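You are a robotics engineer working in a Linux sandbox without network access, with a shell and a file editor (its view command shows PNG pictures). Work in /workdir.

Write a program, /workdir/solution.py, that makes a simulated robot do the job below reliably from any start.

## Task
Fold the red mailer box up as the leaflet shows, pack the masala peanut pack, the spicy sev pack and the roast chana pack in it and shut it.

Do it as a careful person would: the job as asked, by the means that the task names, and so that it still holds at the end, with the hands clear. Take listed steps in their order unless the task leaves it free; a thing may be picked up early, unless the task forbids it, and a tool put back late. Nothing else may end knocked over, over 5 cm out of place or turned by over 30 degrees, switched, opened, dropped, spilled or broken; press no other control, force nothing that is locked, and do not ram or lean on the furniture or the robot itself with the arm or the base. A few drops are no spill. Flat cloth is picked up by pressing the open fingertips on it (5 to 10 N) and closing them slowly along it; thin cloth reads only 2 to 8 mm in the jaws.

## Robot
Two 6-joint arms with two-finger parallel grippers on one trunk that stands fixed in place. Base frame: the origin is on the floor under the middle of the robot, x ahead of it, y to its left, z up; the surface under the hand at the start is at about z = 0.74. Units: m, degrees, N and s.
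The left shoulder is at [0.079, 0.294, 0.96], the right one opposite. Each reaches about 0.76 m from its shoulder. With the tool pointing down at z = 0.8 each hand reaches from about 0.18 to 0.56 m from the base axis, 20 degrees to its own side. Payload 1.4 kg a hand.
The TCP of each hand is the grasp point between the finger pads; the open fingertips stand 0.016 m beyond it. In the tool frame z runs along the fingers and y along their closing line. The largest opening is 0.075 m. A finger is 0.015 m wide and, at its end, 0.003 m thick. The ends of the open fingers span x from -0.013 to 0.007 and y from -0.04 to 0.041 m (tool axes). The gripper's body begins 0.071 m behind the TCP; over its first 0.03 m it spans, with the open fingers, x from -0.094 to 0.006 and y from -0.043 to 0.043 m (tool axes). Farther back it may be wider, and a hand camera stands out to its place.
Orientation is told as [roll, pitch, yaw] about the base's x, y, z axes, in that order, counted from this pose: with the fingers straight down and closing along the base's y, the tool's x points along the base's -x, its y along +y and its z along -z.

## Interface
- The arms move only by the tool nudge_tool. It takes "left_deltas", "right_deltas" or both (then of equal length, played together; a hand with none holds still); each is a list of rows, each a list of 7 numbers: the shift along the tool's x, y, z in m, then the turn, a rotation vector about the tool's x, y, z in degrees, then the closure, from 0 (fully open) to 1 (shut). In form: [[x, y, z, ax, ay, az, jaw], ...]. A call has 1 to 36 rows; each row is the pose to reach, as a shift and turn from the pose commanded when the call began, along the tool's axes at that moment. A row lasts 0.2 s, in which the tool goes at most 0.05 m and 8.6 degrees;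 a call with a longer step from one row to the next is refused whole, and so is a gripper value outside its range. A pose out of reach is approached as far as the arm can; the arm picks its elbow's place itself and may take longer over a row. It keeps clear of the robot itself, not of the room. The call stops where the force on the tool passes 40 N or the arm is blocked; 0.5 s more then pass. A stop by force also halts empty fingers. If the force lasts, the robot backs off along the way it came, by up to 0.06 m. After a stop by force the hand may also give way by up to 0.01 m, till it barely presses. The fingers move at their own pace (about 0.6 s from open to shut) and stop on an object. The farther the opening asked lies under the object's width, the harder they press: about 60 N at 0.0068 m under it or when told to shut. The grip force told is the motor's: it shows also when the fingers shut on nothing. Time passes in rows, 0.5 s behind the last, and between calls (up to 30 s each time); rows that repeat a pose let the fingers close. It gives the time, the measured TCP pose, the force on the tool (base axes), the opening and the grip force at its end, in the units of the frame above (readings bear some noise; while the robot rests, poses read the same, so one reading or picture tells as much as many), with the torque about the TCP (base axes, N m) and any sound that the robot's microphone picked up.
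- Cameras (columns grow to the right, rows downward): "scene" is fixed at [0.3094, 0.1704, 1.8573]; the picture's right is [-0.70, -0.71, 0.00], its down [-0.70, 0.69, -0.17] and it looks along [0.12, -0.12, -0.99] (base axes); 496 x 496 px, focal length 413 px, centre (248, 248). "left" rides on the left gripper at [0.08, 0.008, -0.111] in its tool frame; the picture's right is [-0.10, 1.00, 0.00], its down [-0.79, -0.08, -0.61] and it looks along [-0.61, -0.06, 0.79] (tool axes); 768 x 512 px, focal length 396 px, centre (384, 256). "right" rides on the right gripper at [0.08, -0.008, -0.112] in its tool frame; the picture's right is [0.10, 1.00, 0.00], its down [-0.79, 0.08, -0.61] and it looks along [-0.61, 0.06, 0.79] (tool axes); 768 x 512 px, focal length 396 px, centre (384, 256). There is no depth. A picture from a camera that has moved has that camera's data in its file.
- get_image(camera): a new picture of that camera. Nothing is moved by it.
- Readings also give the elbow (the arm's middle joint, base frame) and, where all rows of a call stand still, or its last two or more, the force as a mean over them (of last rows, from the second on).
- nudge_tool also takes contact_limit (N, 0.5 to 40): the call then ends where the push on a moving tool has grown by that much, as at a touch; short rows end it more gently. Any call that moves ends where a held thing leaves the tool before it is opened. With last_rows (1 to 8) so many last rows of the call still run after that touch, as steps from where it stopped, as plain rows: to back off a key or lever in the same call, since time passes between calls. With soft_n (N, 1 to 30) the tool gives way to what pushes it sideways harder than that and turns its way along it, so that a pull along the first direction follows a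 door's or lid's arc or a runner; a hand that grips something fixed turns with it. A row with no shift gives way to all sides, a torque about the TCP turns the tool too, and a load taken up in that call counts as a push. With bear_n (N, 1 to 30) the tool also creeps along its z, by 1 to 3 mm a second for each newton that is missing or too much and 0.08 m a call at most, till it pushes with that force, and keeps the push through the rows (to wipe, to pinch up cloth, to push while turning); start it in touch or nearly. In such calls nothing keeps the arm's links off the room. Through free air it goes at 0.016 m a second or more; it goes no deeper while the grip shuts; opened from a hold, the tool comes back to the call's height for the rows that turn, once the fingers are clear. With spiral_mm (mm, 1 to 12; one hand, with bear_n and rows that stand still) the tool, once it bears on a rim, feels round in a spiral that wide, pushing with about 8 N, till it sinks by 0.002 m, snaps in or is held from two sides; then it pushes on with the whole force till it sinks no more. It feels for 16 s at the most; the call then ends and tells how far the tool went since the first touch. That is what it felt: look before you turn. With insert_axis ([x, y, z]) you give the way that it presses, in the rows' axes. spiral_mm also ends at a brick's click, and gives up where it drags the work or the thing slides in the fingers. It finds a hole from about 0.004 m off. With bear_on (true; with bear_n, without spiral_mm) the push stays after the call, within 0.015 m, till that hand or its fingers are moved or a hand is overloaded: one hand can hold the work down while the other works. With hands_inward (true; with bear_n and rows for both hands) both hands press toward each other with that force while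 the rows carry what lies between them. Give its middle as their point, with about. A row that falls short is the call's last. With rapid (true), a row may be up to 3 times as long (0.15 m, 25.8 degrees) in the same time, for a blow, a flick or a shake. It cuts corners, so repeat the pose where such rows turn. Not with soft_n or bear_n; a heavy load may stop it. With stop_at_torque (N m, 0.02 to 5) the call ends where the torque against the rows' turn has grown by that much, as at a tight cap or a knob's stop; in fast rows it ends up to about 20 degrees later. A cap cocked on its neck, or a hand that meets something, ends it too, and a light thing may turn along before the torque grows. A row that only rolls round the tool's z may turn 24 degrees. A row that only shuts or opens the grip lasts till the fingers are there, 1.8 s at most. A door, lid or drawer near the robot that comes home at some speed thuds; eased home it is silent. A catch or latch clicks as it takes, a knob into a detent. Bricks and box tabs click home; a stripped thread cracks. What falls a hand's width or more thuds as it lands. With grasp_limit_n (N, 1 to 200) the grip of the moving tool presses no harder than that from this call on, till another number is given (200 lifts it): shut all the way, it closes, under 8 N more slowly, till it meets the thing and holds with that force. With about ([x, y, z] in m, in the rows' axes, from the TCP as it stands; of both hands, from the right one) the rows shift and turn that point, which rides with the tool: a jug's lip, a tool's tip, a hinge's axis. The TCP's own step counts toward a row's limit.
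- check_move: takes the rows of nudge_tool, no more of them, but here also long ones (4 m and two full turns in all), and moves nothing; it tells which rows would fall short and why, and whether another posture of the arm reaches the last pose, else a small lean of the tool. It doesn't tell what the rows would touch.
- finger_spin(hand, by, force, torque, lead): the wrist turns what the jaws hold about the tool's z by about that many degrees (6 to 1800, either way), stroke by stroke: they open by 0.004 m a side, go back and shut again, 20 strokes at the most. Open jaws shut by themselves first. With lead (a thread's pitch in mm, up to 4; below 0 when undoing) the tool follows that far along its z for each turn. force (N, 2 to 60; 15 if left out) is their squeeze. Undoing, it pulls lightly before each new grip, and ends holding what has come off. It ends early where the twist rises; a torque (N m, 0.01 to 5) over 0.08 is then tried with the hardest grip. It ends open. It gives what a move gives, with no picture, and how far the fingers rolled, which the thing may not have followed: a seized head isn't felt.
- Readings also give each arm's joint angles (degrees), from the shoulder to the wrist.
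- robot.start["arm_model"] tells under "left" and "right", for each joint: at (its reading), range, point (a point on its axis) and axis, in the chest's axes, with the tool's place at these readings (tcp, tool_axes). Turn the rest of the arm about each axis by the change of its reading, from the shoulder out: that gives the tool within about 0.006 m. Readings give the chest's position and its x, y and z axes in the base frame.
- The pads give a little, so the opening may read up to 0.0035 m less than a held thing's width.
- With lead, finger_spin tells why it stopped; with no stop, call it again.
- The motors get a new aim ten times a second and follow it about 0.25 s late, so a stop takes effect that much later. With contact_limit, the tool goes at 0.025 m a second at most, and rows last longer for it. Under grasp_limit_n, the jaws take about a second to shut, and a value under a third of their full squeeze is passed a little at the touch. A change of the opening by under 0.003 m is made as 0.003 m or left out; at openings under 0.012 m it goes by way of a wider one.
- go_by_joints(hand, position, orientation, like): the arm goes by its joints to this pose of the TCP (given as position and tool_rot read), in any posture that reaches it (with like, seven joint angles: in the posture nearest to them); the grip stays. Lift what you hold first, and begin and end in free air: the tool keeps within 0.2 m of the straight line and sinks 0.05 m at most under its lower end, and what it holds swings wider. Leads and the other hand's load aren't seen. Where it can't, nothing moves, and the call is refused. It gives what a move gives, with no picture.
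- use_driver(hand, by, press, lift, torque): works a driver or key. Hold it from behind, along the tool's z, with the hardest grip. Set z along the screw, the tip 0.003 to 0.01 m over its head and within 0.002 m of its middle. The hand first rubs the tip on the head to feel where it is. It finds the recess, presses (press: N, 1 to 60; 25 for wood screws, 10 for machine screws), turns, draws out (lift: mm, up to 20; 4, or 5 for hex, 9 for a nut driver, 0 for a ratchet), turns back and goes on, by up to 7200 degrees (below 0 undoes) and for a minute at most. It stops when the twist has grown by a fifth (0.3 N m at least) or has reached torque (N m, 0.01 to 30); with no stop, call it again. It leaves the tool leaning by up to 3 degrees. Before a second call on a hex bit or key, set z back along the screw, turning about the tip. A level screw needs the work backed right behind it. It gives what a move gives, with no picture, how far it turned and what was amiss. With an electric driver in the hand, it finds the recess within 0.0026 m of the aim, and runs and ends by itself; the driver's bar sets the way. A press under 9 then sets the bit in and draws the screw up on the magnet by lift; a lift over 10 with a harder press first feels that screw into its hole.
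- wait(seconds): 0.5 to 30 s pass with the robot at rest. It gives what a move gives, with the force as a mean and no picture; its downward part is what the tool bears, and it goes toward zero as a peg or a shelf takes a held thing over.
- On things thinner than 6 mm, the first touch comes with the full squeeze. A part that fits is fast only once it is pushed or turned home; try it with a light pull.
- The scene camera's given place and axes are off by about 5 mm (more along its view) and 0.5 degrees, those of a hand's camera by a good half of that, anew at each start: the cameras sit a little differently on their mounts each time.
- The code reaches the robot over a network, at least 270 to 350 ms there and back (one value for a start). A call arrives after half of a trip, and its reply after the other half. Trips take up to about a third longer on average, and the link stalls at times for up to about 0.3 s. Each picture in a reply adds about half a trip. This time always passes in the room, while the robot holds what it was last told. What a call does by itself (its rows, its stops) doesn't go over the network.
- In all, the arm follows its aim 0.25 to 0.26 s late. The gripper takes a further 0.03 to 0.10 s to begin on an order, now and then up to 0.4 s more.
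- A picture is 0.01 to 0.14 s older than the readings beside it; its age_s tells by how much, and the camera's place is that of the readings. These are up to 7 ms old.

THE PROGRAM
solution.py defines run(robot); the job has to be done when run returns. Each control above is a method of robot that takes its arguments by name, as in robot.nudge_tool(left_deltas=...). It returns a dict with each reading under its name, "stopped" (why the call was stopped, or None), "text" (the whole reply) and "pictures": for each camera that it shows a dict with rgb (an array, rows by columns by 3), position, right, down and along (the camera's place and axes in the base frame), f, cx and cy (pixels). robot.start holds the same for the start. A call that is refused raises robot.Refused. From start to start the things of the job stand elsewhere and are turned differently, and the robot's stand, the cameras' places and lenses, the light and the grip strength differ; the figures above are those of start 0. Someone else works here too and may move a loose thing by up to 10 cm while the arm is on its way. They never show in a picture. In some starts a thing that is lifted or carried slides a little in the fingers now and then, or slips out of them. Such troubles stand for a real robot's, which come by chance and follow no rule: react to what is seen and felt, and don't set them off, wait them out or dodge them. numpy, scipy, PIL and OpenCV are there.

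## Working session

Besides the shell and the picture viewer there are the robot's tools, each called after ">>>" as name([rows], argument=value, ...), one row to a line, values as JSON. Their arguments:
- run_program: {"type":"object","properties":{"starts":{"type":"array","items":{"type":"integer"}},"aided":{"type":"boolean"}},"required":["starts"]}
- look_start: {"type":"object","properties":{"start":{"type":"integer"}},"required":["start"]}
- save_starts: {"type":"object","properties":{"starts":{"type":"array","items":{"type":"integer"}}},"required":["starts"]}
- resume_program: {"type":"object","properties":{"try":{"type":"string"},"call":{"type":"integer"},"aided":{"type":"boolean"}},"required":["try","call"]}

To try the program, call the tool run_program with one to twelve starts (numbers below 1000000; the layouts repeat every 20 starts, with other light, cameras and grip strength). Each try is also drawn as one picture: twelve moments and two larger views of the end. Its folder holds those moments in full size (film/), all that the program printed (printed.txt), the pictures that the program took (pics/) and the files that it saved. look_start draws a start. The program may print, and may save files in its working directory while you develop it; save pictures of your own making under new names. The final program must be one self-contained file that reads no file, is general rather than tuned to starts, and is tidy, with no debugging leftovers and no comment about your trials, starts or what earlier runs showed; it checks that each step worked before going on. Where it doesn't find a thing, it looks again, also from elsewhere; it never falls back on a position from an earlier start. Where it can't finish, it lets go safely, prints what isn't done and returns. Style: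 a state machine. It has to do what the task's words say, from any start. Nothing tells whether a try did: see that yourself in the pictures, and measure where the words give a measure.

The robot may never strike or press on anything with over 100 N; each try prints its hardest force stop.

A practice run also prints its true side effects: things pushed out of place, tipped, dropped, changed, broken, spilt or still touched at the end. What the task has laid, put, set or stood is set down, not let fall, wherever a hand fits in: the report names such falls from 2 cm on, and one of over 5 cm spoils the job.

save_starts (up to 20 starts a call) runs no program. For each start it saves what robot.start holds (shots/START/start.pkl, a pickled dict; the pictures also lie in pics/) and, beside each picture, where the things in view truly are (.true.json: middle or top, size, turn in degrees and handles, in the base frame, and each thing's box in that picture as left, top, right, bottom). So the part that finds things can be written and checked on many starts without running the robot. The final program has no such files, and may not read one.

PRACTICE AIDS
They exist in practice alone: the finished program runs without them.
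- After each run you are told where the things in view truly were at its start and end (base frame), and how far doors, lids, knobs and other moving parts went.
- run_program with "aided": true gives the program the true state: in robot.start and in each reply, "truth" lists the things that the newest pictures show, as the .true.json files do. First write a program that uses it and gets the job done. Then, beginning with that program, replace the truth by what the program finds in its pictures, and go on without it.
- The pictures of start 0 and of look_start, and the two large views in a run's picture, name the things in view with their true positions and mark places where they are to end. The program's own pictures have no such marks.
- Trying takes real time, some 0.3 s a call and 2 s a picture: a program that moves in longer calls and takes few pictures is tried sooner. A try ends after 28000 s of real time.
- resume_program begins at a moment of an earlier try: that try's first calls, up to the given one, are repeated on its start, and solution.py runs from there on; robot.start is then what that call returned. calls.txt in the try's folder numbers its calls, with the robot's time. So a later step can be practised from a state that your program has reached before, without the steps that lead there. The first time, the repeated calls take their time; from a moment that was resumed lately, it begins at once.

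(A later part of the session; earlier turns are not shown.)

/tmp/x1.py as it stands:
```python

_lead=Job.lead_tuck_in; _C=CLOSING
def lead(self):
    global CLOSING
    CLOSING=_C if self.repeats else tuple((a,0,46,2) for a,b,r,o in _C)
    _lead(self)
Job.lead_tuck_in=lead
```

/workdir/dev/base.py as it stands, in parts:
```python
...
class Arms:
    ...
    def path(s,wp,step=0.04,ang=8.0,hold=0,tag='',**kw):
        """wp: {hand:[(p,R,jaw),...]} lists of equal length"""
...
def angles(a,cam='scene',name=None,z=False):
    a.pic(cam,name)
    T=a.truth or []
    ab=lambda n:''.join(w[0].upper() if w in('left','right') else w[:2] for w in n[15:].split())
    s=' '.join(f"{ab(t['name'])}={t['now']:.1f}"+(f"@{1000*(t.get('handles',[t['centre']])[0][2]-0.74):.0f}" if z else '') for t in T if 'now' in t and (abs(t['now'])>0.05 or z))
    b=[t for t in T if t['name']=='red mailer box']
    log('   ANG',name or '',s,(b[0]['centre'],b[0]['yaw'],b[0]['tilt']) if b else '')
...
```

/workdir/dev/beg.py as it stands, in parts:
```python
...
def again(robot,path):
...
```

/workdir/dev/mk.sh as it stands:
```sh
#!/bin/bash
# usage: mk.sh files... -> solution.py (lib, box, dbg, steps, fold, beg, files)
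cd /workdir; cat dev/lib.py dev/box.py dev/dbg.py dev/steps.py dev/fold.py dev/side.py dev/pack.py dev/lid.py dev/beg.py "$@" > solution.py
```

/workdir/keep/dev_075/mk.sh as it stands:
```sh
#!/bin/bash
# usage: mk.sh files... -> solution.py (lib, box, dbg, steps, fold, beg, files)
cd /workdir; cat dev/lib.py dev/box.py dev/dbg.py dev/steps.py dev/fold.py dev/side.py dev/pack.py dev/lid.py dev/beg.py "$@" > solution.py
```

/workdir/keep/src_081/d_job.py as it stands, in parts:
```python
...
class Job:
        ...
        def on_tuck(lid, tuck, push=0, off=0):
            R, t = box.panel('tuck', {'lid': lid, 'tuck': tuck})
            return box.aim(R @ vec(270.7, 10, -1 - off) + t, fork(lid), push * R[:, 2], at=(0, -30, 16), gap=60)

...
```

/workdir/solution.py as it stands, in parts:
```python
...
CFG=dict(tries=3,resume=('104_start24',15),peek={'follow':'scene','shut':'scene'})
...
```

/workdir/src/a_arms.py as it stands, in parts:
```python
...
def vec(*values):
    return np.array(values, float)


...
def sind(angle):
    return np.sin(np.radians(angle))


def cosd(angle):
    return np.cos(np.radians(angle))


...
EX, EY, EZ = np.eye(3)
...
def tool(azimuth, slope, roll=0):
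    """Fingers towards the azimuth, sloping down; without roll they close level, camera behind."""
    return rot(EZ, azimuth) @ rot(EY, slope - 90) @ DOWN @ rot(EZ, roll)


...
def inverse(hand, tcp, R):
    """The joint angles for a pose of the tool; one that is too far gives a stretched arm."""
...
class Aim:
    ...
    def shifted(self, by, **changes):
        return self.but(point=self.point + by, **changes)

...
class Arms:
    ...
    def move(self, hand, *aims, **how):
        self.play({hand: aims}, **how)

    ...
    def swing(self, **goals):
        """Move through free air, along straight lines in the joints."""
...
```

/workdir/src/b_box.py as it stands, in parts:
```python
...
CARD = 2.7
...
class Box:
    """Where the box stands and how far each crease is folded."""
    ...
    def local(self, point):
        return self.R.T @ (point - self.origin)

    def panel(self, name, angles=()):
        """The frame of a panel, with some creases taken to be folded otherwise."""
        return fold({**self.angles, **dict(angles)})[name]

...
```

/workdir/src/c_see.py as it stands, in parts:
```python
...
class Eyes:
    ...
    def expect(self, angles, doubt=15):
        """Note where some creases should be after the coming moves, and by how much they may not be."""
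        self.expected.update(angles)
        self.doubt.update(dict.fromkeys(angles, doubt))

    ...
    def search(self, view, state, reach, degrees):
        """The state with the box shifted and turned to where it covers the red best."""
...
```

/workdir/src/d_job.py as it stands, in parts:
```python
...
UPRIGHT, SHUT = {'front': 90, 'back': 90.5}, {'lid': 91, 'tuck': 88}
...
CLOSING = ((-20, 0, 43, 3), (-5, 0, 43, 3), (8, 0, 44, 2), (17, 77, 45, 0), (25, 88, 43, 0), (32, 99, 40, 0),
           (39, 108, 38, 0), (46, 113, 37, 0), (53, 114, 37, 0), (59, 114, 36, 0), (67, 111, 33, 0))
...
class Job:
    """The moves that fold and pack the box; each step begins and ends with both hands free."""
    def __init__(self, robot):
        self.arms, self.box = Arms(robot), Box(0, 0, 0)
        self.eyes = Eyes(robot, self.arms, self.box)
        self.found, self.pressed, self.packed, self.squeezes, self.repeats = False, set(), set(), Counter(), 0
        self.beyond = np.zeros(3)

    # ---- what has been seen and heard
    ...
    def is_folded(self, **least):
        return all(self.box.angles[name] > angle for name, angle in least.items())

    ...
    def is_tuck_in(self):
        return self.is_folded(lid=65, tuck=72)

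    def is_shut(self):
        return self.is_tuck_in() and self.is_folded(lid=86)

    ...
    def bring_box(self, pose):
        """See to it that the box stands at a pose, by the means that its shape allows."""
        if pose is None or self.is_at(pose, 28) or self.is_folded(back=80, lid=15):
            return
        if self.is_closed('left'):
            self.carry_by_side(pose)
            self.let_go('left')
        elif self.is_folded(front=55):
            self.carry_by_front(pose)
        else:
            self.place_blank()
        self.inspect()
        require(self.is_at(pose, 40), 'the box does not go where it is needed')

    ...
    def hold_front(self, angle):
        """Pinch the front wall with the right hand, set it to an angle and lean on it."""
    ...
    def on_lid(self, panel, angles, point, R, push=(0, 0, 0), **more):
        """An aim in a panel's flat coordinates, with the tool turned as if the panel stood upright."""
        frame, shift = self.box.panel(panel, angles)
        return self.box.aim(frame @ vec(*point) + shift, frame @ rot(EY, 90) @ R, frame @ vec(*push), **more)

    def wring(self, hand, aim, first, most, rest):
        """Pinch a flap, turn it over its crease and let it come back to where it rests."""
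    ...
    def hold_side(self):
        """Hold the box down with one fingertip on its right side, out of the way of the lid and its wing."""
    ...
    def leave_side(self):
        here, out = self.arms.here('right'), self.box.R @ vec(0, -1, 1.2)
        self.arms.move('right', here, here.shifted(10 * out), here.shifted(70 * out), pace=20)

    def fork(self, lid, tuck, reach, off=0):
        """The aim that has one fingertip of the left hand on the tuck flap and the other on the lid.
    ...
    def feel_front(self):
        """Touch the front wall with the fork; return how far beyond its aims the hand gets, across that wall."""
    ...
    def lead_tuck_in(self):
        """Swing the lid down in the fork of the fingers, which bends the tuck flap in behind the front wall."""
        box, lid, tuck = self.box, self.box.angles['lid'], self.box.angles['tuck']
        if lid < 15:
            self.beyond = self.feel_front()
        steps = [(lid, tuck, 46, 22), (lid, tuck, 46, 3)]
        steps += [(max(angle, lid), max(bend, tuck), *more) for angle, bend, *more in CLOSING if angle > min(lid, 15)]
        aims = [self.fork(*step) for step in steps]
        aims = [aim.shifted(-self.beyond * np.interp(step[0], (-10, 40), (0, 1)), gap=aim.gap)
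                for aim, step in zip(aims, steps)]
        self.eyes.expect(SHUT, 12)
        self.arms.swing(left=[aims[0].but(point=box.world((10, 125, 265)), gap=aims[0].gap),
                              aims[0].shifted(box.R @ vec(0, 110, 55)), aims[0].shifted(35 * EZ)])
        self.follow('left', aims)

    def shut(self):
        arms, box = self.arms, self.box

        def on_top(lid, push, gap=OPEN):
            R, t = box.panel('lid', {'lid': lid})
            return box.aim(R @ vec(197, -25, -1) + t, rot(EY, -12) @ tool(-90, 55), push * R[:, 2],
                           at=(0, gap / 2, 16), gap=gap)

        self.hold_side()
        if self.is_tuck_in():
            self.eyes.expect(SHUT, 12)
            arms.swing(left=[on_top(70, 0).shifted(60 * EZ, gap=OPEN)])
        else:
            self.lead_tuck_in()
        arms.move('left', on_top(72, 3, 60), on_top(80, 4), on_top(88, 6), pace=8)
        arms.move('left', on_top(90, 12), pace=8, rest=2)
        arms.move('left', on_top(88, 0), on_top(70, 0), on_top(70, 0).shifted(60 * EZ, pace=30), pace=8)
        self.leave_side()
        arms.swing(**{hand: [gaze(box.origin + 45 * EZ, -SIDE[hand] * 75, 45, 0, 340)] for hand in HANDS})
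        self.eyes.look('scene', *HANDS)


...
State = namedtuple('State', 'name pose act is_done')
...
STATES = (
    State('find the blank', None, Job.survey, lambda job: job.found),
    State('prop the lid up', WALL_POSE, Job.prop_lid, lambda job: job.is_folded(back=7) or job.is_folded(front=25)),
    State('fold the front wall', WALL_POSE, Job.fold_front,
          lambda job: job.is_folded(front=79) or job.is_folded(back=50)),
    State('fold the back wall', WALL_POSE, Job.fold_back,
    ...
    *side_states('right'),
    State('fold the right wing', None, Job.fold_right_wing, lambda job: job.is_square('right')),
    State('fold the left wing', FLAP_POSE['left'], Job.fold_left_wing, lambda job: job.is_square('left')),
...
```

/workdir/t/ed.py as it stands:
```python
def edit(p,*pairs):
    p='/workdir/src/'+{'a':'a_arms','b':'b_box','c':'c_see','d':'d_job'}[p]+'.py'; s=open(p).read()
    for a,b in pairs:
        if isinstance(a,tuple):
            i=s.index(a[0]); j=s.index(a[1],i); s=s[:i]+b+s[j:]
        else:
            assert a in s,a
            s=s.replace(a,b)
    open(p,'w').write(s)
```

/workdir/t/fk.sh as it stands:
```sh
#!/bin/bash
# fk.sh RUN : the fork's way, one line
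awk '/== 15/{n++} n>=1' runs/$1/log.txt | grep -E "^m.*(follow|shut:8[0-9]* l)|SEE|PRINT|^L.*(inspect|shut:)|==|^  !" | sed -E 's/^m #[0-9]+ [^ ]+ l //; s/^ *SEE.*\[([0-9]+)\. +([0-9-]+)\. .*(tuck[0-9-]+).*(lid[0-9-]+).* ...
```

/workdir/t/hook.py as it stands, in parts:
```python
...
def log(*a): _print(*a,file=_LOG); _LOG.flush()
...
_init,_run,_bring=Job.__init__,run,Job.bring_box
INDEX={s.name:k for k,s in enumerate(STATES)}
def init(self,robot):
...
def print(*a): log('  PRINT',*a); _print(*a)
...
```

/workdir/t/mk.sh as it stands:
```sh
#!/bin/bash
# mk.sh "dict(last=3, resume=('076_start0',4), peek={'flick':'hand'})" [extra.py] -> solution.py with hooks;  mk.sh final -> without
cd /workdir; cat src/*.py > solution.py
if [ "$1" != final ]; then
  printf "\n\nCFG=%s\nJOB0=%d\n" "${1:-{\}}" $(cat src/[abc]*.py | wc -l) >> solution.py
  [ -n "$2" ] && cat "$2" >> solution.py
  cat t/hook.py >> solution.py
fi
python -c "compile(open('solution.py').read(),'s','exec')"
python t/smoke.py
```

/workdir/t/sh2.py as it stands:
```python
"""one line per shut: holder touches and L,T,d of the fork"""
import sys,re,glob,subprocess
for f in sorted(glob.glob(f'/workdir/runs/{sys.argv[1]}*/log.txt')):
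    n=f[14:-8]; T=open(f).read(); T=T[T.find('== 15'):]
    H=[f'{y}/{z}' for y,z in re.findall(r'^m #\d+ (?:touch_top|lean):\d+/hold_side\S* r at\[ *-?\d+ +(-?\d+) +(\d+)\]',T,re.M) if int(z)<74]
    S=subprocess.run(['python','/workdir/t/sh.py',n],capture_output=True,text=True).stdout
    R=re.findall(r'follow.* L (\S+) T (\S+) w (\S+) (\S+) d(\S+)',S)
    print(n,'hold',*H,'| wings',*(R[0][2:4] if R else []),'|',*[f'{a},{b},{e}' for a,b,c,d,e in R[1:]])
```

>>> resume_program(try="104_start24", call=460, aided=true)

```text
start 24: the program ran to its end; ended at 1064 s after 130 calls; force stops 1, the hardest at 50 N; side effects: none; picture: runs/108_start24/film.png
truly, at the start (base frame, m): red mailer box middle [0.435, 0.221, 0.741], turned -56.0 degrees; masala peanut pack middle [0.404, -0.216, 0.757], turned -70.0 degrees; red mailer box inside top [0.438, 0.223, 0.743], turned -56.0 degrees; spicy sev pack middle [0.474, -0.187, 0.757], turned -67.0 degrees; roast chana pack middle [0.544, -0.157, 0.757], turned -64.0 degrees; red mailer box front wall middle [0.361, 0.171, 0.741], turned to 0.0 degrees (shut 90.0, open 0.0); red mailer box left front ear middle [0.298, 0.267, 0.741], turned to -0.0 degrees (shut 90.0, open 0.0); red mailer box right front ear middle [0.426, 0.077, 0.741], turned to -0.0 degrees (shut 90.0, open 0.0); red mailer box left outer wall middle [0.364, 0.326, 0.741], turned to -0.0 degrees (shut 90.0, open 0.0); red mailer box right outer wall middle [0.505, 0.117, 0.741], turned to -0.0 degrees (shut 90.0, open 0.0); red mailer box left wall top middle [0.344, 0.355, 0.741], turned to 0.0 degrees (shut 90.0, open 0.0); red mailer box right wall top middle [0.525, 0.087, 0.741], turned to 0.0 degrees (shut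 90.0, open 0.0); red mailer box back wall middle [0.508, 0.271, 0.741], turned to -0.0 degrees (shut 90.0, open 0.0); red mailer box left inner wall middle [0.324, 0.385, 0.741], turned to 0.0 degrees (shut 90.0, open 0.0); red mailer box right inner wall middle [0.545, 0.058, 0.741], turned to 0.0 degrees (shut 90.0, open 0.0); red mailer box left back ear middle [0.443, 0.365, 0.741], turned to 0.0 degrees (shut 90.0, open 0.0)
truly, at the end (base frame, m): red mailer box middle [0.452, 0.111, 0.741], turned -87.0 degrees; masala peanut pack middle [0.456, 0.166, 0.752], turned 180.0 degrees; spicy sev pack middle [0.463, 0.061, 0.752], turned -171.0 degrees; roast chana pack middle [0.457, 0.112, 0.752], turned -176.0 degrees; pack tray middle [0.474, -0.187, 0.747], turned -67.0 degrees; red mailer box left wall top middle [0.448, 0.201, 0.807], turned to 83.0 degrees (shut 90.0, open 0.0); red mailer box left lid wing middle [0.445, 0.193, 0.819], turned to 89.8 degrees (shut 90.0, open 0.0); red mailer box right lid wing middle [0.453, 0.029, 0.819], turned to 91.2 degrees (shut 90.0, open 0.0); red mailer box right wall top middle [0.457, 0.021, 0.807], turned to 80.9 degrees (shut 90.0, open 0.0); red mailer box left outer wall middle [0.447, 0.204, 0.774], turned to 89.6 degrees (shut 90.0, open 0.0); red mailer box left inner wall middle [0.448, 0.197, 0.775], turned to 96.3 degrees (shut 90.0, open 0.0); red mailer box right outer wall middle [0.457, 0.017, 0.774], turned to 89.6 degrees (shut 90.0, open 0.0); red mailer box right inner wall middle [0.457, 0.025, 0.776], turned to 98.4 degrees (shut 90.0, open 0.0); red mailer box tuck flap middle [0.39, 0.108, 0.863], turned to 49.0 degrees (shut 90.0, open 0.0); red mailer box lid middle [0.463, 0.111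, 0.838], turned to 54.0 degrees (shut 90.0, open 0.0); red mailer box front wall middle [0.396, 0.108, 0.774], turned to 90.7 degrees (shut 90.0, open 0.0)
truly, parts that move: red mailer box front wall turns from 90 (shut) to 0 (open) degrees: 0 at the start, 0 to 91.2 on the way, 90.7 at the end; red mailer box left front ear turns from 90 (shut) to 0 (open) degrees: -0 at the start, -0 to -0 on the way, -0 at the end; red mailer box right front ear turns from 90 (shut) to 0 (open) degrees: -0 at the start, -0 to 89.5 on the way, 89.5 at the end; red mailer box left outer wall turns from 90 (shut) to 0 (open) degrees: -0 at the start, -0 to 89.6 on the way, 89.6 at the end; red mailer box right outer wall turns from 90 (shut) to 0 (open) degrees: -0 at the start, -0 to 90.3 on the way, 89.6 at the end; red mailer box left wall top turns from 90 (shut) to 0 (open) degrees: 0 at the start, 0 to 83.1 on the way, 83 at the end; red mailer box right wall top turns from 90 (shut) to 0 (open) degrees: 0 at the start, 0 to 80.9 on the way, 80.9 at the end; red mailer box back wall turns from 90 (shut) to 0 (open) degrees: -0 at the start, -0 to 91.2 on the way, 90.9 at the end
Trouble while trying to shut the lid: stopped in row 3 (right hand): the force on the tool passed its limit at 50 N (the readings are from after the stop); the commanded pose is now the measured one
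Not done: shut the lid
```

```bash
cd /workdir; t/fk.sh 108_start24 | cut -c380-
```

```text
-24 143] e[-6 2 -1] lid38 tuck67 @428;[-65 -25 128] e[-6 2 -2] lid44 tuck68 @428;[-71 -25 113] e[-5 2 -3] lid51 tuck69 @428;[-74 -25 100] e[-4 3 -3] lid57 tuck70 @428;[-78 -25 83] e[-3 3 -1] lid64 tuck70 @428;[-21 -24 73] e[-2 1 2] lid86 tuck51 @428;[-23 -22 70] e[-3 3 1] lid87 tuck46 @428;[-14 -24 150] e[ 0 1 -4] lid53 tuck54 @428;L #512 shut:856 slr 0.17 0.15 0.19 0.18 0.19 0.56 0.11 0.18 0.31 0.28 0.57 0.59 0.15 0.13 0.14 0.11 0.08 0.08 [420 90 13] d[-13.1 -15.5 L #516 inspect:117 slr 0.90 [420 100 10] d[-12.6 -5.9 0.5] Rt86(81)== 15 shut the lid #516 t963 real137[-89 -19 132] e[-9 5 -3] lid53 tuck60 @434;[-84 -22 131] e[-10 6 -6] lid53 tuck60 @434;[-81 -24 135] e[-9 5 -6] lid53 tuck60 @434;[-72 -25 120] e[-8 4 -3] lid53 tuck60 @434;[-64 -24 101] e[-9 5 -7] SEE #535 follow:801/lead_tuck_in:835 None Rt81 tuck74 Rw91 Ro90 Ri99 lid56 front91 Lw90 back90 Lt83 Li96 Lo90[-55 -24 98] e[-6 5 -7] SEE #537 follow:801/lead_tuck_in:835 None Rt81 Rw91 tuck83 Ro90 Ri99 lid60 front91 Lw90 back90 Lt83 Li96 Lo90[-50 -24 95] e[-8 6 -9] SEE #539 follow:801/lead_tuck_in:835 None Rt81 Rw91 tuck87 Ro90 Ri99 lid64 front91 Lw90 back90 Lt83 Li96 Lo90[-45 -23 93] e[-10 6 -11] SEE #541 follow:801/lead_tuck_in:835 None Rt81 Rw91 tuck96 Ro90 Ri99 lid65 front91 Lw90 back89 Lt83 Li96 Lo90[-44 -23 94] e[-14 7 -13] lid65 tuck95 @435;[-44 -23 94] e[-18 9 -15] lid65 tuck95 @435;[-43 -23 94] e[-20 10 -16] lid65 tuck95 @435;[-42 -23 95] e[-20 10 -17] lid65 tuck95 @435;[-44 -22 87] e[-20 11 -15] lid71 tuck90 @435;[-36 -27 82] e[-8 8 -9] lid72 tuck89 @451;[-37 -27 82] e[-3 6 -4] lid72 tuck89 @451;[-37 -27 82] e[2 5 0] lid72 tuck89 @451;[-24 -19 72] e[-5 6 1] SEE #559 shut:851 None Rt81 tuck47 Rw91 Ro90 Ri98 front91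 lid86 back91 Lw90 Lt83 Li96 Lo90[-26 -18 70] e[-7 7 1] SEE #561 shut:852 None Rt81 tuck39 Rw91 Ro90 Ri98 front91 lid87 back91 Lw90 Lt83 Li96 Lo90[-16 -23 150] e[-1 2 -4] lid54 tuck49 @451;L #568 shut:856 slr 0.71 0.89 [434 104 3] d[-16.6 -3.9 0.9] lid56 tuck49 Rt86(81)L #572 inspect:117 slr 0.88 [436 105 2] d[-14.5 -3.4 0.2] Rt86(81)== 15 shut the lid #572 t1034 real250 ! 580 lean:143/hold_side:774 {'stopped': 'stopped in row 3 (right hand): the force on the tool passed its limit at 50 N (the readings are PRINT Trouble while trying to shut the lid: stopped in row 3 (right hand): the force on the tool passed its limit at 50 N (the readings ar== 99 back off #580 t1051 real265L #590 inspect:117/back_off:166 slr 0.90 [438 107 3] d[-13.8 -4. -0.4] front90 lid54 tuck51 Lw91~12 Rw91~12 Rt86(81) PRINT Not done: shut the lid
```

```bash
cd /workdir
sed -n '/# ---- the flaps of the lid/,/# ---- .*pack/p' src/d_job.py; grep -n -E "wing|tuck|HALF_X|'lid'" src/b_box.py | head -20
```

```text
    # ---- the flaps of the lid

    def on_lid(self, panel, angles, point, R, push=(0, 0, 0), **more):
        """An aim in a panel's flat coordinates, with the tool turned as if the panel stood upright."""
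        frame, shift = self.box.panel(panel, angles)
        return self.box.aim(frame @ vec(*point) + shift, frame @ rot(EY, 90) @ R, frame @ vec(*push), **more)

    def wring(self, hand, aim, first, most, rest):
        """Pinch a flap, turn it over its crease and let it come back to where it rests."""
        arms = self.arms
        arms.swing(**{hand: [aim(first, 70).but(gap=52)]})
        arms.move(hand, aim(first), pace=30)
        self.pinch(hand, 30)
        arms.move(hand, *map(aim, np.r_[np.linspace(first, most, 15)[1:], np.linspace(most, rest, 7)[1:]]))
        arms.jaws(hand, 22)
        arms.move(hand, aim(rest, 52), pace=30)

    def fold_wing(self, hand):
        """Fold a wing so far onto the lid that it springs back to square."""
        arms, s, name, R = self.arms, SIDE[hand], f'{hand} wing', tool(-SIDE[hand] * 88, 13)

        def held(angle, out=0):
            return self.on_lid(name, {name: angle}, (184, s * (110 + out), CARD / 2), tool(-s * 90, 18))

        def astride(angle, gap, push=0, radius=39):
            along, normal = vec(0, s * cosd(angle), sind(angle)), vec(0, -s * sind(angle), cosd(angle))
            return self.on_lid('lid', {}, vec(184, s * 81.6, CARD / 2) + radius * along - CARD / 2 * normal, R,
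                               push * normal, at=(0, -np.sign(R[0, 1]) * gap / 2, 16), gap=gap)

        self.eyes.expect({name: 90}, 10)
        self.eyes.expect({'lid': self.box.angles['lid']}, 8)
        if self.box.angles[name] < 30:
            self.wring(hand, held, self.box.angles[name], 95, 50)
            arms.move(hand, astride(20, 50, 0, 85), pace=25)
        else:
            arms.swing(**{hand: [astride(20, 50, 0, 85)]})
        arms.move(hand, astride(25, 50, 0, 55), pace=25)
        arms.move(hand, *[astride(*row) for row in (
            (45, 60, 0), (60, 62, 0.5), (75, 62, 1), (90, 58, 2), (105, 52, 2.5), (120, 44, 2), (135, 36, 1.5),
            (150, 26, 1), (168, 14, 0))], pace=12, rest=2)
        deeper = self.on_lid('lid', {}, (184, s * 40, CARD), R, gap=12.7 - 2 * self.squeezes[hand])
        arms.move(hand, astride(150, 30), deeper.but(gap=30), deeper, pace=12, rest=2)
        self.squeezes[hand] += 1
        arms.move(hand, astride(150, 35), astride(120, 60), astride(90, 70), astride(70, 70, 0, 50),
                  astride(35, 70, 0, 88), pace=22)

    def fold_right_wing(self):
        self.carry_by_side(FLAP_POSE['right'])
        self.lean('left', 12)
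        self.fold_wing('right')
        self.park('right')
        self.carry('left', FLAP_POSE['left'])
        self.let_go('left')

    def fold_left_wing(self):
        self.hold_front(90)
        self.fold_wing('left')
        self.let_go('right')

    def fold_tuck(self):
        lid = self.box.angles['lid']

        def held(angle, out=0):
            return self.on_lid('tuck', {'tuck': angle, 'lid': np.interp(angle, (0, 70), (lid, -28))},
                               (254 + out * sind(25), 54 + out * cosd(25), CARD / 2), tool(-90, 25))

        self.hold_front(90)
        self.eyes.expect({'tuck': 52})
        self.eyes.expect({'lid': lid}, 8)
        self.wring('left', held, self.box.angles['tuck'], 105, 54)
        self.let_go('right')

    def press_tuck(self):
        """Crease the tuck flap further, yet only so far that it will spring against the front wall and hold the lid.

        The flat side of the fingers presses on its edge, straight towards the lid's crease, so the lid stays put.
        """
        arms, box = self.arms, self.box
        start = vec(box.angles['lid'], box.angles['tuck'])

        def aim(share, push=0, over=0):
            R, t = box.panel('tuck', zip(('lid', 'tuck'), start + share * (vec(-41, 123) - start)))
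            return box.aim(R @ vec(289, 0, 0) + t + over * EZ, tool(0, 13), push * tool(0, 13)[:, 0],
                           at=(6.5, 0, -45), gap=0)

        self.hover('right', aim(0, over=40).shifted(box.R @ vec(-110, 0, 0), gap=0))
        self.eyes.expect({'lid': -34, 'tuck': 60}, 8)
        arms.move('right', aim(0, over=30), aim(0, over=5), pace=25)
        arms.move('right', *[aim(share, 1 + 3.5 * share) for share in np.linspace(0, 1, 6)], pace=10, rest=1)
        for push in (5.5, 7, 8.5):
            if arms.where('right')[2] > aim(1).point[2] + 2:
                arms.move('right', aim(1, push), pace=8, rest=1)
        depth = arms.where('right')[2] - aim(1).point[2]
        arms.move('right', aim(0.8, 2), aim(0.5, 1), aim(0.1), aim(0.1, over=30), pace=15)
        arms.move('right', arms.aim['right'].shifted(box.R @ vec(-110, 0, 10)))
        require(depth < 10, 'the tuck flap does not give')
        self.pressed.add('tuck')

    # ---- packing
6:HALF_X, HALF_Y = 56.4, 93.2
17:        'base': (None, None, mirrored([(-HALF_X, HALF_Y), (HALF_X, HALF_Y)])),
18:        'front': ('base', (0, -HALF_X), mirrored([(-HALF_X, 89.8), (-121.6, 89.8)] + notch)),
19:        'back': ('base', (0, HALF_X), mirrored([(HALF_X, 89.8), (121.7, 89.8)])),
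20:        'lid': ('back', (0, 121.7), mirrored([(121.7, 81.6), (230.7, 81.6)])),
21:        'tuck': ('lid', (0, 230.7), mirrored([(230.7, 77)] + corner))}
23:    wing = [(123, 81.6), (128, 100), (138, 113), (151, 124.5), (171, 137), (204, 137), (223.5, 81.6)]
28:                ('wing', 'lid', 81.6, wing),
```

```bash
cd /workdir; python - <<'E'
import sys; sys.path.insert(0,'t')
from ed import edit
edit('d',
(("        box, lid, tuck = self.box, self.box.angles['lid']","        self.eyes.expect(SHUT, 12)\n        self.arms.swing(left=[aims"),"""        box, beyond = self.box, self.feel_front()
        lid, tuck = box.angles['lid'], box.angles['tuck']
        steps = [(lid, tuck, 46, 22), (lid, tuck, 46, 3)]
        steps += [(angle, max(bend, tuck), *more) for angle, bend, *more in CLOSING if angle > lid]
        aims = [self.fork(*step) for step in steps]
        aims = [aim.shifted(-beyond * np.interp(step[0], (-10, 40), (0, 1)), gap=aim.gap)
                for aim, step in zip(aims, steps)]
"""),
("        self.beyond = np.zeros(3)\n",""),
("""        arms.move('left', on_top(88, 0), on_top(70, 0), on_top(70, 0).shifted(60 * EZ, pace=30), pace=8)
        self.leave_side()
""","""        arms.move('left', on_top(88, 0), on_top(70, 0), on_top(48, 0), pace=8)
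        arms.move('left', on_top(48, 0).shifted(50 * EZ), on_top(48, 0).shifted(box.R @ vec(0, 130, 50)), pace=30)
        self.leave_side()
"""),
(("    def fold_tuck(self):","        self.hold_front(90)\n        self.eyes.expect({'tuck': 52})"),"""    def on_tuck(self, lid, tuck, out):
        \"\"\"The aim that has the left end of the tuck flap between the fingers, or is some way out from there.\"\"\"
        return self.on_lid('tuck', {'tuck': tuck, 'lid': lid},
                           (254 + out * sind(25), 54 + out * cosd(25), CARD / 2), tool(-90, 25))

    def fold_tuck(self):
        lid = self.box.angles['lid']

        def held(angle, out=0):
            return self.on_tuck(np.interp(angle, (0, 70), (lid, -28)), angle, out)

"""),
("""    def shut(self):
""","""    def reopen(self):
        \"\"\"Bend a lid that has not gone in right back, so that its crease resists the next try again.\"\"\"
        lid, tuck = self.box.angles['lid'], self.box.angles['tuck']

        def held(angle, out=0):
            return self.on_tuck(angle, np.interp(angle, (-70, 0, max(lid, 1)), (90, 60, min(tuck, 100 - lid))), out)

        self.hold_side()
        self.pressed.discard('tuck')
        self.eyes.expect({'lid': -32, 'tuck': 55}, 12)
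        self.wring('left', held, lid, -70, -30)
        self.leave_side()

    def shut(self):
"""),
("""    def is_shut(self):
""","""    def is_ajar(self):
        return self.is_folded(lid=-10, tuck=30) and not self.is_tuck_in()

    def is_shut(self):
"""),
("""    State('fold the right wing'""","""    State('open the lid again', None, Job.reopen, lambda job: not job.is_ajar()),
    State('fold the right wing'"""),
("""or self.is_folded(back=80, lid=15):""","""or self.is_tuck_in():"""))
E
grep -n "K>k\|K-12\|STATES=STATES" t/hook.py | cut -c1-60; grep -n "15\|12" t/sum.py t/sh2.py t/dry.py | cut -c1-140 | head
```

```text
78:        self.found,self.pressed,self.packed=K>0,{s for s,
90:if CFG.get('resume'): STATES=STATES[CFG['resume'][-1]:]
t/sum.py:21:        elif l.startswith(' PRINT') and 'folded, packed' not in l: out.append('\n   '+l[7:].replace('Trouble while trying to ','
t/sh2.py:4:    n=f[14:-8]; T=open(f).read(); T=T[T.find('== 15'):]
t/dry.py:31:                    if d<15 and 'pick' not in tag and d<worst.get((h[0],part,n),(99,))[0]: worst[(h[0],part,n)]=(d,part)
t/dry.py:32:            for d,part,panel in [] if FAST else G.clear(pts,box.origin,box.pose[2],{OLD[k]:v for k,v in box.angles.items()},15 i
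t/dry.py:40:    if ch<15: out+=f' CHEST{ch}'
t/dry.py:43:        for az,el in ((box.pose[2]+270,15),(box.pose[2]+180,15),(180,89)): ims.append(G.preview(box.origin,box.pose[2],{OLD[k]:v
t/dry.py:55:    P=np.vstack([np.linspace(a,b,12) for a,b in zip([self.box.pose]+poses,poses)]); w={}
t/dry.py:59:    if w['x']>722 or w['tray']<15: print(ST,'shove',P[0],P[-1],np.round(list(w.values())))
t/dry.py:67:    THINGS=[('tray',vec(*ps[1][:2],747),rot(EZ,heading(ps[2]-ps[0])+90),vec(68,128,7))]+[('pack',vec(*T[n]['centre'])*1000,rot(E
```

```bash
cd /workdir; python - <<'E'
import re
s=open('t/hook.py').read()
s=s.replace("INDEX={s.name:k for k,s in enumerate(STATES)}","INDEX={s.name:k for k,s in enumerate(s for s in STATES if 'again' not in s.name)}")
s=s.replace("if CFG.get('resume'): STATES=STATES[CFG['resume'][-1]:]\n","")
open('t/hook.py','w').write(s)
E
sed -n 60,90p t/dry.py | cut -c1-220
```

```text
    _shove(self,poses)
Arms.play,Arms.jaws,Arms.settle,Eyes.look,Eyes.find_blank,Eyes.find_fingers,Eyes.take,Job.shove=play,jaws,lambda s,h:0,look,find_blank,lambda s,v:0,take,shove
_where=Arms.where
Arms.where=lambda s,h:_where(s,h)+(10*EZ if 'touch_top' in caller() else 0)
SEEN=set(); first,last=(int(a) for a in (sys.argv[2:]+['0','99'][len(sys.argv)-2:]))
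for ST in eval('['+sys.argv[1]+']'):
    T=truth_of(ST); r=still(ST)[0]; JOB=Job(r);  HOLD=dict.fromkeys(HANDS,0); CALLS=[0,0,0]; s=T['spicy sev pack']; ps=[vec(*T[n]['centre'])*1000 for n in TINTS]
    THINGS=[('tray',vec(*ps[1][:2],747),rot(EZ,heading(ps[2]-ps[0])+90),vec(68,128,7))]+[('pack',vec(*T[n]['centre'])*1000,rot(EZ,T[n]['yaw']),vec(39,21,9)) for n in TINTS]
    for k,state in enumerate(STATES):
        if k>last: break
        if k<first:
            if k==first-1: exec(os.environ.get('SET',''))
            continue
        try: JOB.bring_box(state.pose); JOB.arms.clicks=2*(k>=4)+2*(k>=6); state.act(JOB); JOB.inspect()
        except Trouble as t: print(ST,state.name,'TROUBLE',t); JOB.eyes.look()
        if not state.is_done(JOB): print(ST,state.name,'not done')
print('calls, rows, pictures',CALLS)
if ims: sheet(ims,3,1)
```

```bash
cd /workdir; sed -i "s/    for k,state in enumerate(STATES):/    for k,state in enumerate([s for s in STATES if 'again' not in s.name]+[s for s in STATES if 'again' in s.name]*(last==16)):/" t/dry.py; for p in "(418,70,24); LID0=54" "(400,85,34); LID0=54" "(435,90,14); LID0=54" "(425,60,24); LID0=10"; do ALL=1 SET="POSE0=$p; MORE={'tuck':52,'left wing':90}; $(cat t/set9.txt)" python t/dry.py 0 16 16 2>&1 | grep -E "MARGIN|GAP|CHEST|TROUB|table|Error" | cut -c1-170 | head -9; echo; done; cat > /tmp/q.py <<'E'
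import numpy as np
exec(''.join(open('/workdir/src/'+n).read() for n in ('a_arms.py','b_box.py','c_see.py','d_job.py')))
np.set_printoptions(precision=0,suppress=True,linewidth=200)
class J: pass
for pose in ((418,70,24),(400,85,34),(435,90,14)):
  j=J(); j.box=Box(*pose); j.box.angles.update(back=90); j.on_lid=lambda *a,**k:Job.on_lid(j,*a,**k); print(pose)
  for L,T,o in ((54,46,70),(54,46,0),(30,52,0),(0,60,0),(-35,75,0),(-70,90,0),(-30,73,52)):
    a=Job.on_tuck(j,L,T,o); print('  ',L,T,o,inverse('left',a.tcp,a.R),j.box.local(a.point))
E
python /tmp/q.py
```

```text
0 open the lid again TROUBLE the left hand cannot reach [294. 143. 862.]

0 open the lid again TROUBLE the left hand cannot reach [265. 135. 862.]

0 open the lid again TROUBLE the left hand cannot reach [325. 184. 862.]

0 wring:588/reopen:852  MARGIN(0, 'l', array([ 16., -19., 175., -53.,  63., -70.]))

(418, 70, 24)
   54 46 70 [  45.  107.  166. -187.   94.  -99.] [-84. 117. 122.]
   54 46 0 [  44.   78.  162. -155.   92.  -99.] [-55.  54. 127.]
   30 52 0 [  34.   39.  173. -118.   83.  -83.] [-21.  54. 164.]
   0 60 0 [ 19.   3. 162. -61.  65. -68.] [ 36.  54. 187.]
   -35 75 0 [  7.  10. 141. -36.  50. -59.] [104.  54. 174.]
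   -70 90 0 [  0.  27. 121. -19.  40. -53.] [151.  54. 126.]
   -30 73 52 [  1.  -3. 150. -31.  45. -64.] [ 80. 101. 194.]
(400, 85, 34)
   54 46 70 [  76.  102.  165. -183.  134. -103.] [-84. 117. 122.]
   54 46 0 [  59.   79.  162. -155.  117. -101.] [-55.  54. 127.]
   30 52 0 [  48.   42.  175. -124.  106.  -82.] [-21.  54. 164.]
   0 60 0 [ 26.  -4. 169. -63.  82. -64.] [ 36.  54. 187.]
   -35 75 0 [  7.   1. 153. -42.  60. -54.] [104.  54. 174.]
   -70 90 0 [ -2.  17. 137. -31.  46. -47.] [151.  54. 126.]
   -30 73 52 [  3. -17. 162. -33.  56. -58.] [ 80. 101. 194.]
(435, 90, 14)
   54 46 70 [   1.   99.  165. -180.   40.  -94.] [-84. 117. 122.]
   54 46 0 [  19.   78.  162. -154.   58.  -96.] [-55.  54. 127.]
   30 52 0 [  14.   36.  169. -111.   53.  -85.] [-21.  54. 164.]
   0 60 0 [  7.   9. 153. -54.  44. -75.] [ 36.  54. 187.]
   -35 75 0 [  1.  18. 127. -22.  37. -70.] [104.  54. 174.]
   -70 90 0 [ -1.  36. 101.   2.  31. -67.] [151.  54. 126.]
   -30 73 52 [ -5.   9. 134. -16.  31. -78.] [ 80. 101. 194.]
```

```bash
cd /workdir; cat > /tmp/q.py <<'E'
import numpy as np
exec(''.join(open('/workdir/src/'+n).read() for n in ('a_arms.py','b_box.py','c_see.py','d_job.py')))
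np.set_printoptions(precision=0,suppress=True,linewidth=200)
for pose in ((418,70,24),(400,85,34),(435,90,14)):
  b=Box(*pose); b.angles.update(back=90); print(pose)
  for L,x,d,o in ((54,238,39,55),(54,238,39,0),(30,250,18,0),(0,250,18,0),(-75,250,18,0)):
    out=[]
    for az,sl in ((-90,35),(-90,45),(-110,40)):
      R,t=b.panel('lid',{'lid':L}); T=tool(az,sl); a=b.aim(R@vec(x,80,d)+t-o*T[:,2],T,at=(-3,0,-10)); out.append(inverse('left',a.tcp,a.R)[2:5])
    print('  ',L,o,*out,b.local(a.point))
E
python /tmp/q.py
```

```text
(418, 70, 24)
   54 55 [154.  -5.  49.] [145.  10.  58.] [134.  26.  42.] [-45. 120. 140.]
   54 0 [153. -23.  54.] [145.  -6.  62.] [138.   7.  45.] [-60.  80. 105.]
   30 0 [139.   2.  50.] [130.  15.  59.] [122.  30.  43.] [-22.  80. 169.]
   0 0 [122.  14.  46.] [114.  27.  55.] [103.  46.  41.] [ 40.  80. 195.]
   -75 0 [93. 19. 41.] [86. 30. 50.] [65. 59. 40.] [176.  80. 116.]
(400, 85, 34)
   54 55 [165. -11.  61.] [154.   5.  69.] [148.  13.  47.] [-45. 120. 140.]
   54 0 [162. -31.  67.] [153. -13.  72.] [150.  -7.  52.] [-60.  80. 105.]
   30 0 [149.  -5.  60.] [140.   9.  67.] [135.  18.  48.] [-22.  80. 169.]
   0 0 [135.   6.  53.] [127.  20.  60.] [119.  33.  44.] [ 40.  80. 195.]
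   -75 0 [114.   4.  44.] [106.  17.  53.] [92. 41. 41.] [176.  80. 116.]
(435, 90, 14)
   54 55 [138.  19.  38.] [133.  26.  48.] [116.  51.  40.] [-45. 120. 140.]
   54 0 [141.  -1.  41.] [135.   9.  51.] [123.  33.  40.] [-60.  80. 105.]
   30 0 [125.  20.  40.] [119.  29.  50.] [105.  53.  40.] [-22.  80. 169.]
   0 0 [105.  34.  39.] [99. 42. 49.] [82. 68. 40.] [ 40.  80. 195.]
   -75 0 [64. 44. 37.] [57. 52. 47.] [14. 95. 40.] [176.  80. 116.]
```

```bash
cd /workdir; python - <<'E'
import sys; sys.path.insert(0,'t')
from ed import edit
edit('d',
(("    def on_tuck(self, lid","        self.hold_front(90)\n        self.eyes.expect({'tuck': 52})"),"""    def fold_tuck(self):
        lid = self.box.angles['lid']

        def held(angle, out=0):
            return self.on_lid('tuck', {'tuck': angle, 'lid': np.interp(angle, (0, 70), (lid, -28))},
                               (254 + out * sind(25), 54 + out * cosd(25), CARD / 2), tool(-90, 25))

"""),
(("    def reopen(self):","    def shut(self):"),"""    def reopen(self):
        \"\"\"Hook a finger under a lid that has not gone in and bend it back, so that its crease resists again.\"\"\"
        arms, lid, finger = self.arms, self.box.angles['lid'], tool(-90, 35)

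        def under(angle, along=238, depth=39, out=0, push=0):
            R, t = self.box.panel('lid', {'lid': angle})
            return self.box.aim(R @ vec(along, 80, depth) + t - out * finger[:, 2], finger, -push * R[:, 2],
                                at=(-3, 0, -10), gap=0)

        self.hold_side()
        self.pressed.discard('tuck')
        self.eyes.expect({'lid': -30, 'tuck': 45}, 15)
        arms.swing(left=[under(lid, out=110), under(lid, out=55)])
        arms.move('left', under(lid), pace=15)
        arms.move('left', *[under(angle, 248, 20, push=1) for angle in np.linspace(lid - 10, -70, 9)], pace=15, rest=1)
        arms.move('left', under(-45, 245, 30), under(-20), under(-20, out=70), pace=20)
        self.leave_side()

"""),
("lambda job: job.is_folded(tuck=30)),","lambda job: job.is_folded(tuck=40)),"))
E
t/mk.sh "dict(tries=3,resume=('104_start24',15),peek={'follow':'scene','shut':'scene','reopen':'scene'})" /tmp/x1.py
```

```text
smoke ok
```

>>> resume_program(try="104_start24", call=460, aided=true)

```text
start 24: the program ran to its end; ended at 1315 s after 292 calls; force stops 1, the hardest at 159 N; side effects: none; picture: runs/109_start24/film.png
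truly, at the start (base frame, m): red mailer box middle [0.435, 0.221, 0.741], turned -56.0 degrees; masala peanut pack middle [0.404, -0.216, 0.757], turned -70.0 degrees; red mailer box inside top [0.438, 0.223, 0.743], turned -56.0 degrees; spicy sev pack middle [0.474, -0.187, 0.757], turned -67.0 degrees; roast chana pack middle [0.544, -0.157, 0.757], turned -64.0 degrees; red mailer box front wall middle [0.361, 0.171, 0.741], turned to 0.0 degrees (shut 90.0, open 0.0); red mailer box left front ear middle [0.298, 0.267, 0.741], turned to -0.0 degrees (shut 90.0, open 0.0); red mailer box right front ear middle [0.426, 0.077, 0.741], turned to -0.0 degrees (shut 90.0, open 0.0); red mailer box left outer wall middle [0.364, 0.326, 0.741], turned to -0.0 degrees (shut 90.0, open 0.0); red mailer box right outer wall middle [0.505, 0.117, 0.741], turned to -0.0 degrees (shut 90.0, open 0.0); red mailer box left wall top middle [0.344, 0.355, 0.741], turned to 0.0 degrees (shut 90.0, open 0.0); red mailer box right wall top middle [0.525, 0.087, 0.741], turned to 0.0 degrees (shut 90.0, open 0.0); red mailer box back wall middle [0.508, 0.271, 0.741], turned to -0.0 degrees (shut 90.0, open 0.0); red mailer box left inner wall middle [0.324, 0.385, 0.741], turned to 0.0 degrees (shut 90.0, open 0.0); red mailer box right inner wall middle [0.545, 0.058, 0.741], turned to 0.0 degrees (shut 90.0, open 0.0); red mailer box left back ear middle [0.443, 0.365, 0.741], turned to 0.0 degrees (shut 90.0, open 0.0)
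truly, at the end (base frame, m): red mailer box middle [0.44, 0.061, 0.741], turned -49.0 degrees; masala peanut pack middle [0.409, 0.108, 0.752], turned -142.0 degrees; spicy sev pack middle [0.478, 0.029, 0.752], turned -134.0 degrees; roast chana pack middle [0.444, 0.067, 0.752], turned -140.0 degrees; pack tray middle [0.474, -0.187, 0.747], turned -67.0 degrees; red mailer box right wall top middle [0.499, -0.007, 0.807], turned to 81.0 degrees (shut 90.0, open 0.0); red mailer box right lid wing middle [0.514, 0.017, 0.859], turned to 92.0 degrees (shut 90.0, open 0.0); red mailer box front wall middle [0.398, 0.024, 0.774], turned to 90.6 degrees (shut 90.0, open 0.0); red mailer box tuck flap middle [0.452, 0.071, 0.917], turned to 80.3 degrees (shut 90.0, open 0.0); red mailer box right outer wall middle [0.502, -0.01, 0.774], turned to 89.6 degrees (shut 90.0, open 0.0); red mailer box left lid wing middle [0.404, 0.146, 0.859], turned to 75.2 degrees (shut 90.0, open 0.0); red mailer box lid middle [0.479, 0.094, 0.861], turned to 6.5 degrees (shut 90.0, open 0.0); red mailer box left wall top middle [0.381, 0.129, 0.806], turned to 93.8 degrees (shut 90.0, open 0.0); red mailer box left outer wall middle [0.379, 0.132, 0.774], turned to 89.6 degrees (shut 90.0, open 0.0); red mailer box left inner wall middle [0.384, 0.126, 0.774], turned to 85.6 degrees (shut 90.0, open 0.0); red mailer box back wall middle [0.483, 0.098, 0.774], turned to 89.8 degrees (shut 90.0, open 0.0)
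truly, parts that move: red mailer box front wall turns from 90 (shut) to 0 (open) degrees: 0 at the start, 0 to 91.2 on the way, 90.6 at the end; red mailer box left front ear turns from 90 (shut) to 0 (open) degrees: -0 at the start, -0 to -0 on the way, -0 at the end; red mailer box right front ear turns from 90 (shut) to 0 (open) degrees: -0 at the start, -0 to 89.5 on the way, 89.5 at the end; red mailer box left outer wall turns from 90 (shut) to 0 (open) degrees: -0 at the start, -0 to 90 on the way, 89.6 at the end; red mailer box right outer wall turns from 90 (shut) to 0 (open) degrees: -0 at the start, -0 to 90.4 on the way, 89.6 at the end; red mailer box left wall top turns from 90 (shut) to 0 (open) degrees: 0 at the start, 0 to 95 on the way, 93.8 at the end; red mailer box right wall top turns from 90 (shut) to 0 (open) degrees: 0 at the start, 0 to 81 on the way, 81 at the end; red mailer box back wall turns from 90 (shut) to 0 (open) degrees: -0 at the start, -0 to 91.2 on the way, 89.8 at the end
Trouble while trying to shut the lid: stopped in row 1 (left hand): the held thing left the tool; the commanded pose is now the measured one
Trouble while trying to shut the lid: stopped in row 2 (right hand): the force on the tool passed its limit at 159 N (the readings are from after the stop); the commanded pose is now the measured one
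Trouble while trying to open the lid again: the box has been moved
Not done: open the lid again, fold the left wing, shut the lid
```

```bash
cd /workdir; t/fk.sh 109_start24 | sed -E 's/ ?SEE #[0-9]+ [^ ]+ None [^;[L=]*(tuck[0-9]+)[^[]*(lid[0-9-]+)[^[=]*/ \2 \1;/g' | cut -c560-2600
```

```text
sed: -e expression #1, char 80: unterminated 's' command
```

```bash
cd /workdir; cat > t/tr.py <<'E'
import sys,re
# tr.py RUN FROM TO : compact trace with lid/tuck/wing truths
run,a,b=sys.argv[1],int(sys.argv[2]),int(sys.argv[3]); out=''; last=''
for l in open(f'runs/{run}/log.txt'):
    m=re.search(r'(?:#|! )(\d+)',l)
    if m: n=int(m[1])
    if not a<=n<=b: continue
    p=l.split()
    if p[0]=='SEE': out+=' {'+' '.join(re.findall(r'\b((?:lid|tuck|Lw|Rw)-?\d+)',l.split(']')[-1]))+'}'
    elif p[0] in'ms':
        f=p[2].split('/')[0]; out+=('\n'+p[1]+' '+f if f!=last else '')+' '+p[3]+re.sub(r' +',' ',l[l.index('at[')+2:l.rindex(' w')]).replace('[ ','['); last=f
    else: out+='\n'+l.strip()[:170]; last=''
print(out)
E
python t/tr.py 109_start24 505 575
```

```text
L #506 confirm:122/hover:127 sl 0.86 [420  64  27] d[-11.4  -2.3  -0.1] Rt86(81)
#507 feel_front:817 l[-75 -27 59] e[0 -2 3]
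#508 feel_front:818 l[-54 -22 59] e[2 3 3]
#509 feel_front:820 l[-79 78 131] e[-1 -2 1]
#510 lead_tuck_in:834 l[132 -25 239] e[0 0 3]
#511 follow:803 l[132 -25 198] e[-1 0 -3] {tuck62 Rw91 lid-40 Lw84} l[116 -23 193] e[1 2 -3] {tuck62 Rw91 lid-40 Lw84} l[68 -26 213] e[4 1 4] {tuck63 Rw91 lid-23 Lw84} l[64 -26 204] e[2 0 0] {tuck64 Rw91 lid-20 Lw84} l[24 -25 205] e[-2 1 2] {tuck63 Rw91 lid-5 Lw84} l[-2 -25 195] e[-2 0 2] {tuck62 Rw91 lid8 Lw84} l[-20 -26 182] e[-2 -1 1] {tuck63 Rw91 lid16 Lw84} l[-36 -25 170] e[-3 0 0] {tuck63 Rw91 lid25 Lw84} l[-48 -24 158] e[-4 0 0] {tuck63 Rw91 lid31 Lw87} l[-57 -24 145] e[-5 1 0] {tuck64 Rw91 lid38 Lw88} l[-64 -25 131] e[-4 1 0] {tuck66 Rw91 lid44 Lw88} l[-71 -25 116] e[-4 1 0] {tuck67 Rw91 lid51 Lw88} l[-76 -25 101] e[-3 1 0] {tuck67 Rw91 lid57 Lw88} l[-78 -25 84] e[-2 1 1] {tuck68 Rw91 lid64 Lw89}
#539 shut:870 l[-21 -24 73] e[-1 1 2] {tuck53 Rw91 lid86 Lw89}
#541 shut:871 l[-21 -22 70] e[-2 3 2] {tuck46 Rw91 lid87 Lw89}
#543 shut:872 l[-4 -24 113] e[-5 1 -5] {tuck64 Rw91 lid60 Lw89}
#545 shut:873 l[1 103 169] e[0 -2 1] {Rw91 Lw89 lid53 tuck63}
#547 leave_side:781 r[11 -165 138] e[-2 1 -2]
#548 shut:875 l[0 2 46] e[0 2 1] r[0 -2 43] e[0 -2 -2]
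L #551 shut:876 slr 0.81 0.81 0.81 [417  63  27] d[-14.1  -3.3  -0.3] lid54 tuck63 Rt86(81)
#552 park:114 l[144 348 207] e[-1 -1 2] r[-202 -206 204] e[0 3 -1]
L #555 inspect:119 slr 0.75 0.75 [417  63  27] d[-13.9  -3.2  -0.2] Rt86(81)
== 99 open the lid again #555 t1005 real166
#556 hover:126 r[16 -91 107] e[1 -1 2]
L #558 confirm:122/hover:127 sr 0.64 0.65 0.64 0.65 0.61 0.64 [417  63  27] d[-14.1  -2.9   0.1] Rt86(81)
#559 touch_top:552 r[15 -96 63] e[0 1 7]
#560 hold_side:773 r[12 -96 73] e[-3 1 -7]
#561 touch_top:552 r[14 -94 64] e[-1 -1 8]
#562 lean:145 r[14 -95 60] e[0 -2 -3] r[12 -95 55] e[-2 0 -6]
#564 reopen:850 l[-60 125 139] e[1 0 3]
#565 reopen:851 l[-66 92 95] e[-6 12 -9] {Rw91 Lw89 tuck65 lid62}
#567 reopen:852 l[162 80 130] e[-5 0 2] {Lw71 tuck53 lid-64 Rw91}
#569 reopen:853 l[58 137 225] e[-1 0 -4] {Rw91 Lw71 lid-23 tuck50}
#571 leave_side:781 r[13 -167 142] e[0 0 3]
#572 park:114 l[147 345 206] e[-1 -2 1] r[-204 -207 206] e[0 1 1]
L #575 inspect:119 slr 0.89 0.89 0.88 [419  64  27] d[-13.1  -1.8   0.5] lid-25(-23) tuck50 Lw86(71) Rt86(81)
== 11 crease the tuck flap #575 t1050 real222
```

```bash
cd /workdir; grep -n "==\|PRINT" runs/109_start24/log.txt | cut -c1-140
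```

```text
1:== 0 find the blank #460 t863 real0
21:== 15 shut the lid #480 t897 real32
90:== 99 open the lid again #555 t1005 real166
109:== 11 crease the tuck flap #575 t1050 real222
120:== 15 shut the lid #587 t1076 real245
174:  PRINT Trouble while trying to shut the lid: stopped in row 1 (left hand): the held thing left the tool; the commanded pose is now the 
175:== 99 back off #641 t1143 real335
183:== 99 open the lid again #651 t1155 real352
202:== 11 crease the tuck flap #671 t1195 real394
212:== 15 shut the lid #682 t1216 real411
259:  PRINT Trouble while trying to shut the lid: stopped in row 2 (right hand): the force on the tool passed its limit at 159 N (the readin
260:== 99 back off #729 t1277 real490
268:== 99 open the lid again #739 t1290 real510
271:  PRINT Trouble while trying to open the lid again: the box has been moved
272:== 99 back off #742 t1298 real519
280:  PRINT Not done: open the lid again, fold the left wing, shut the lid
```

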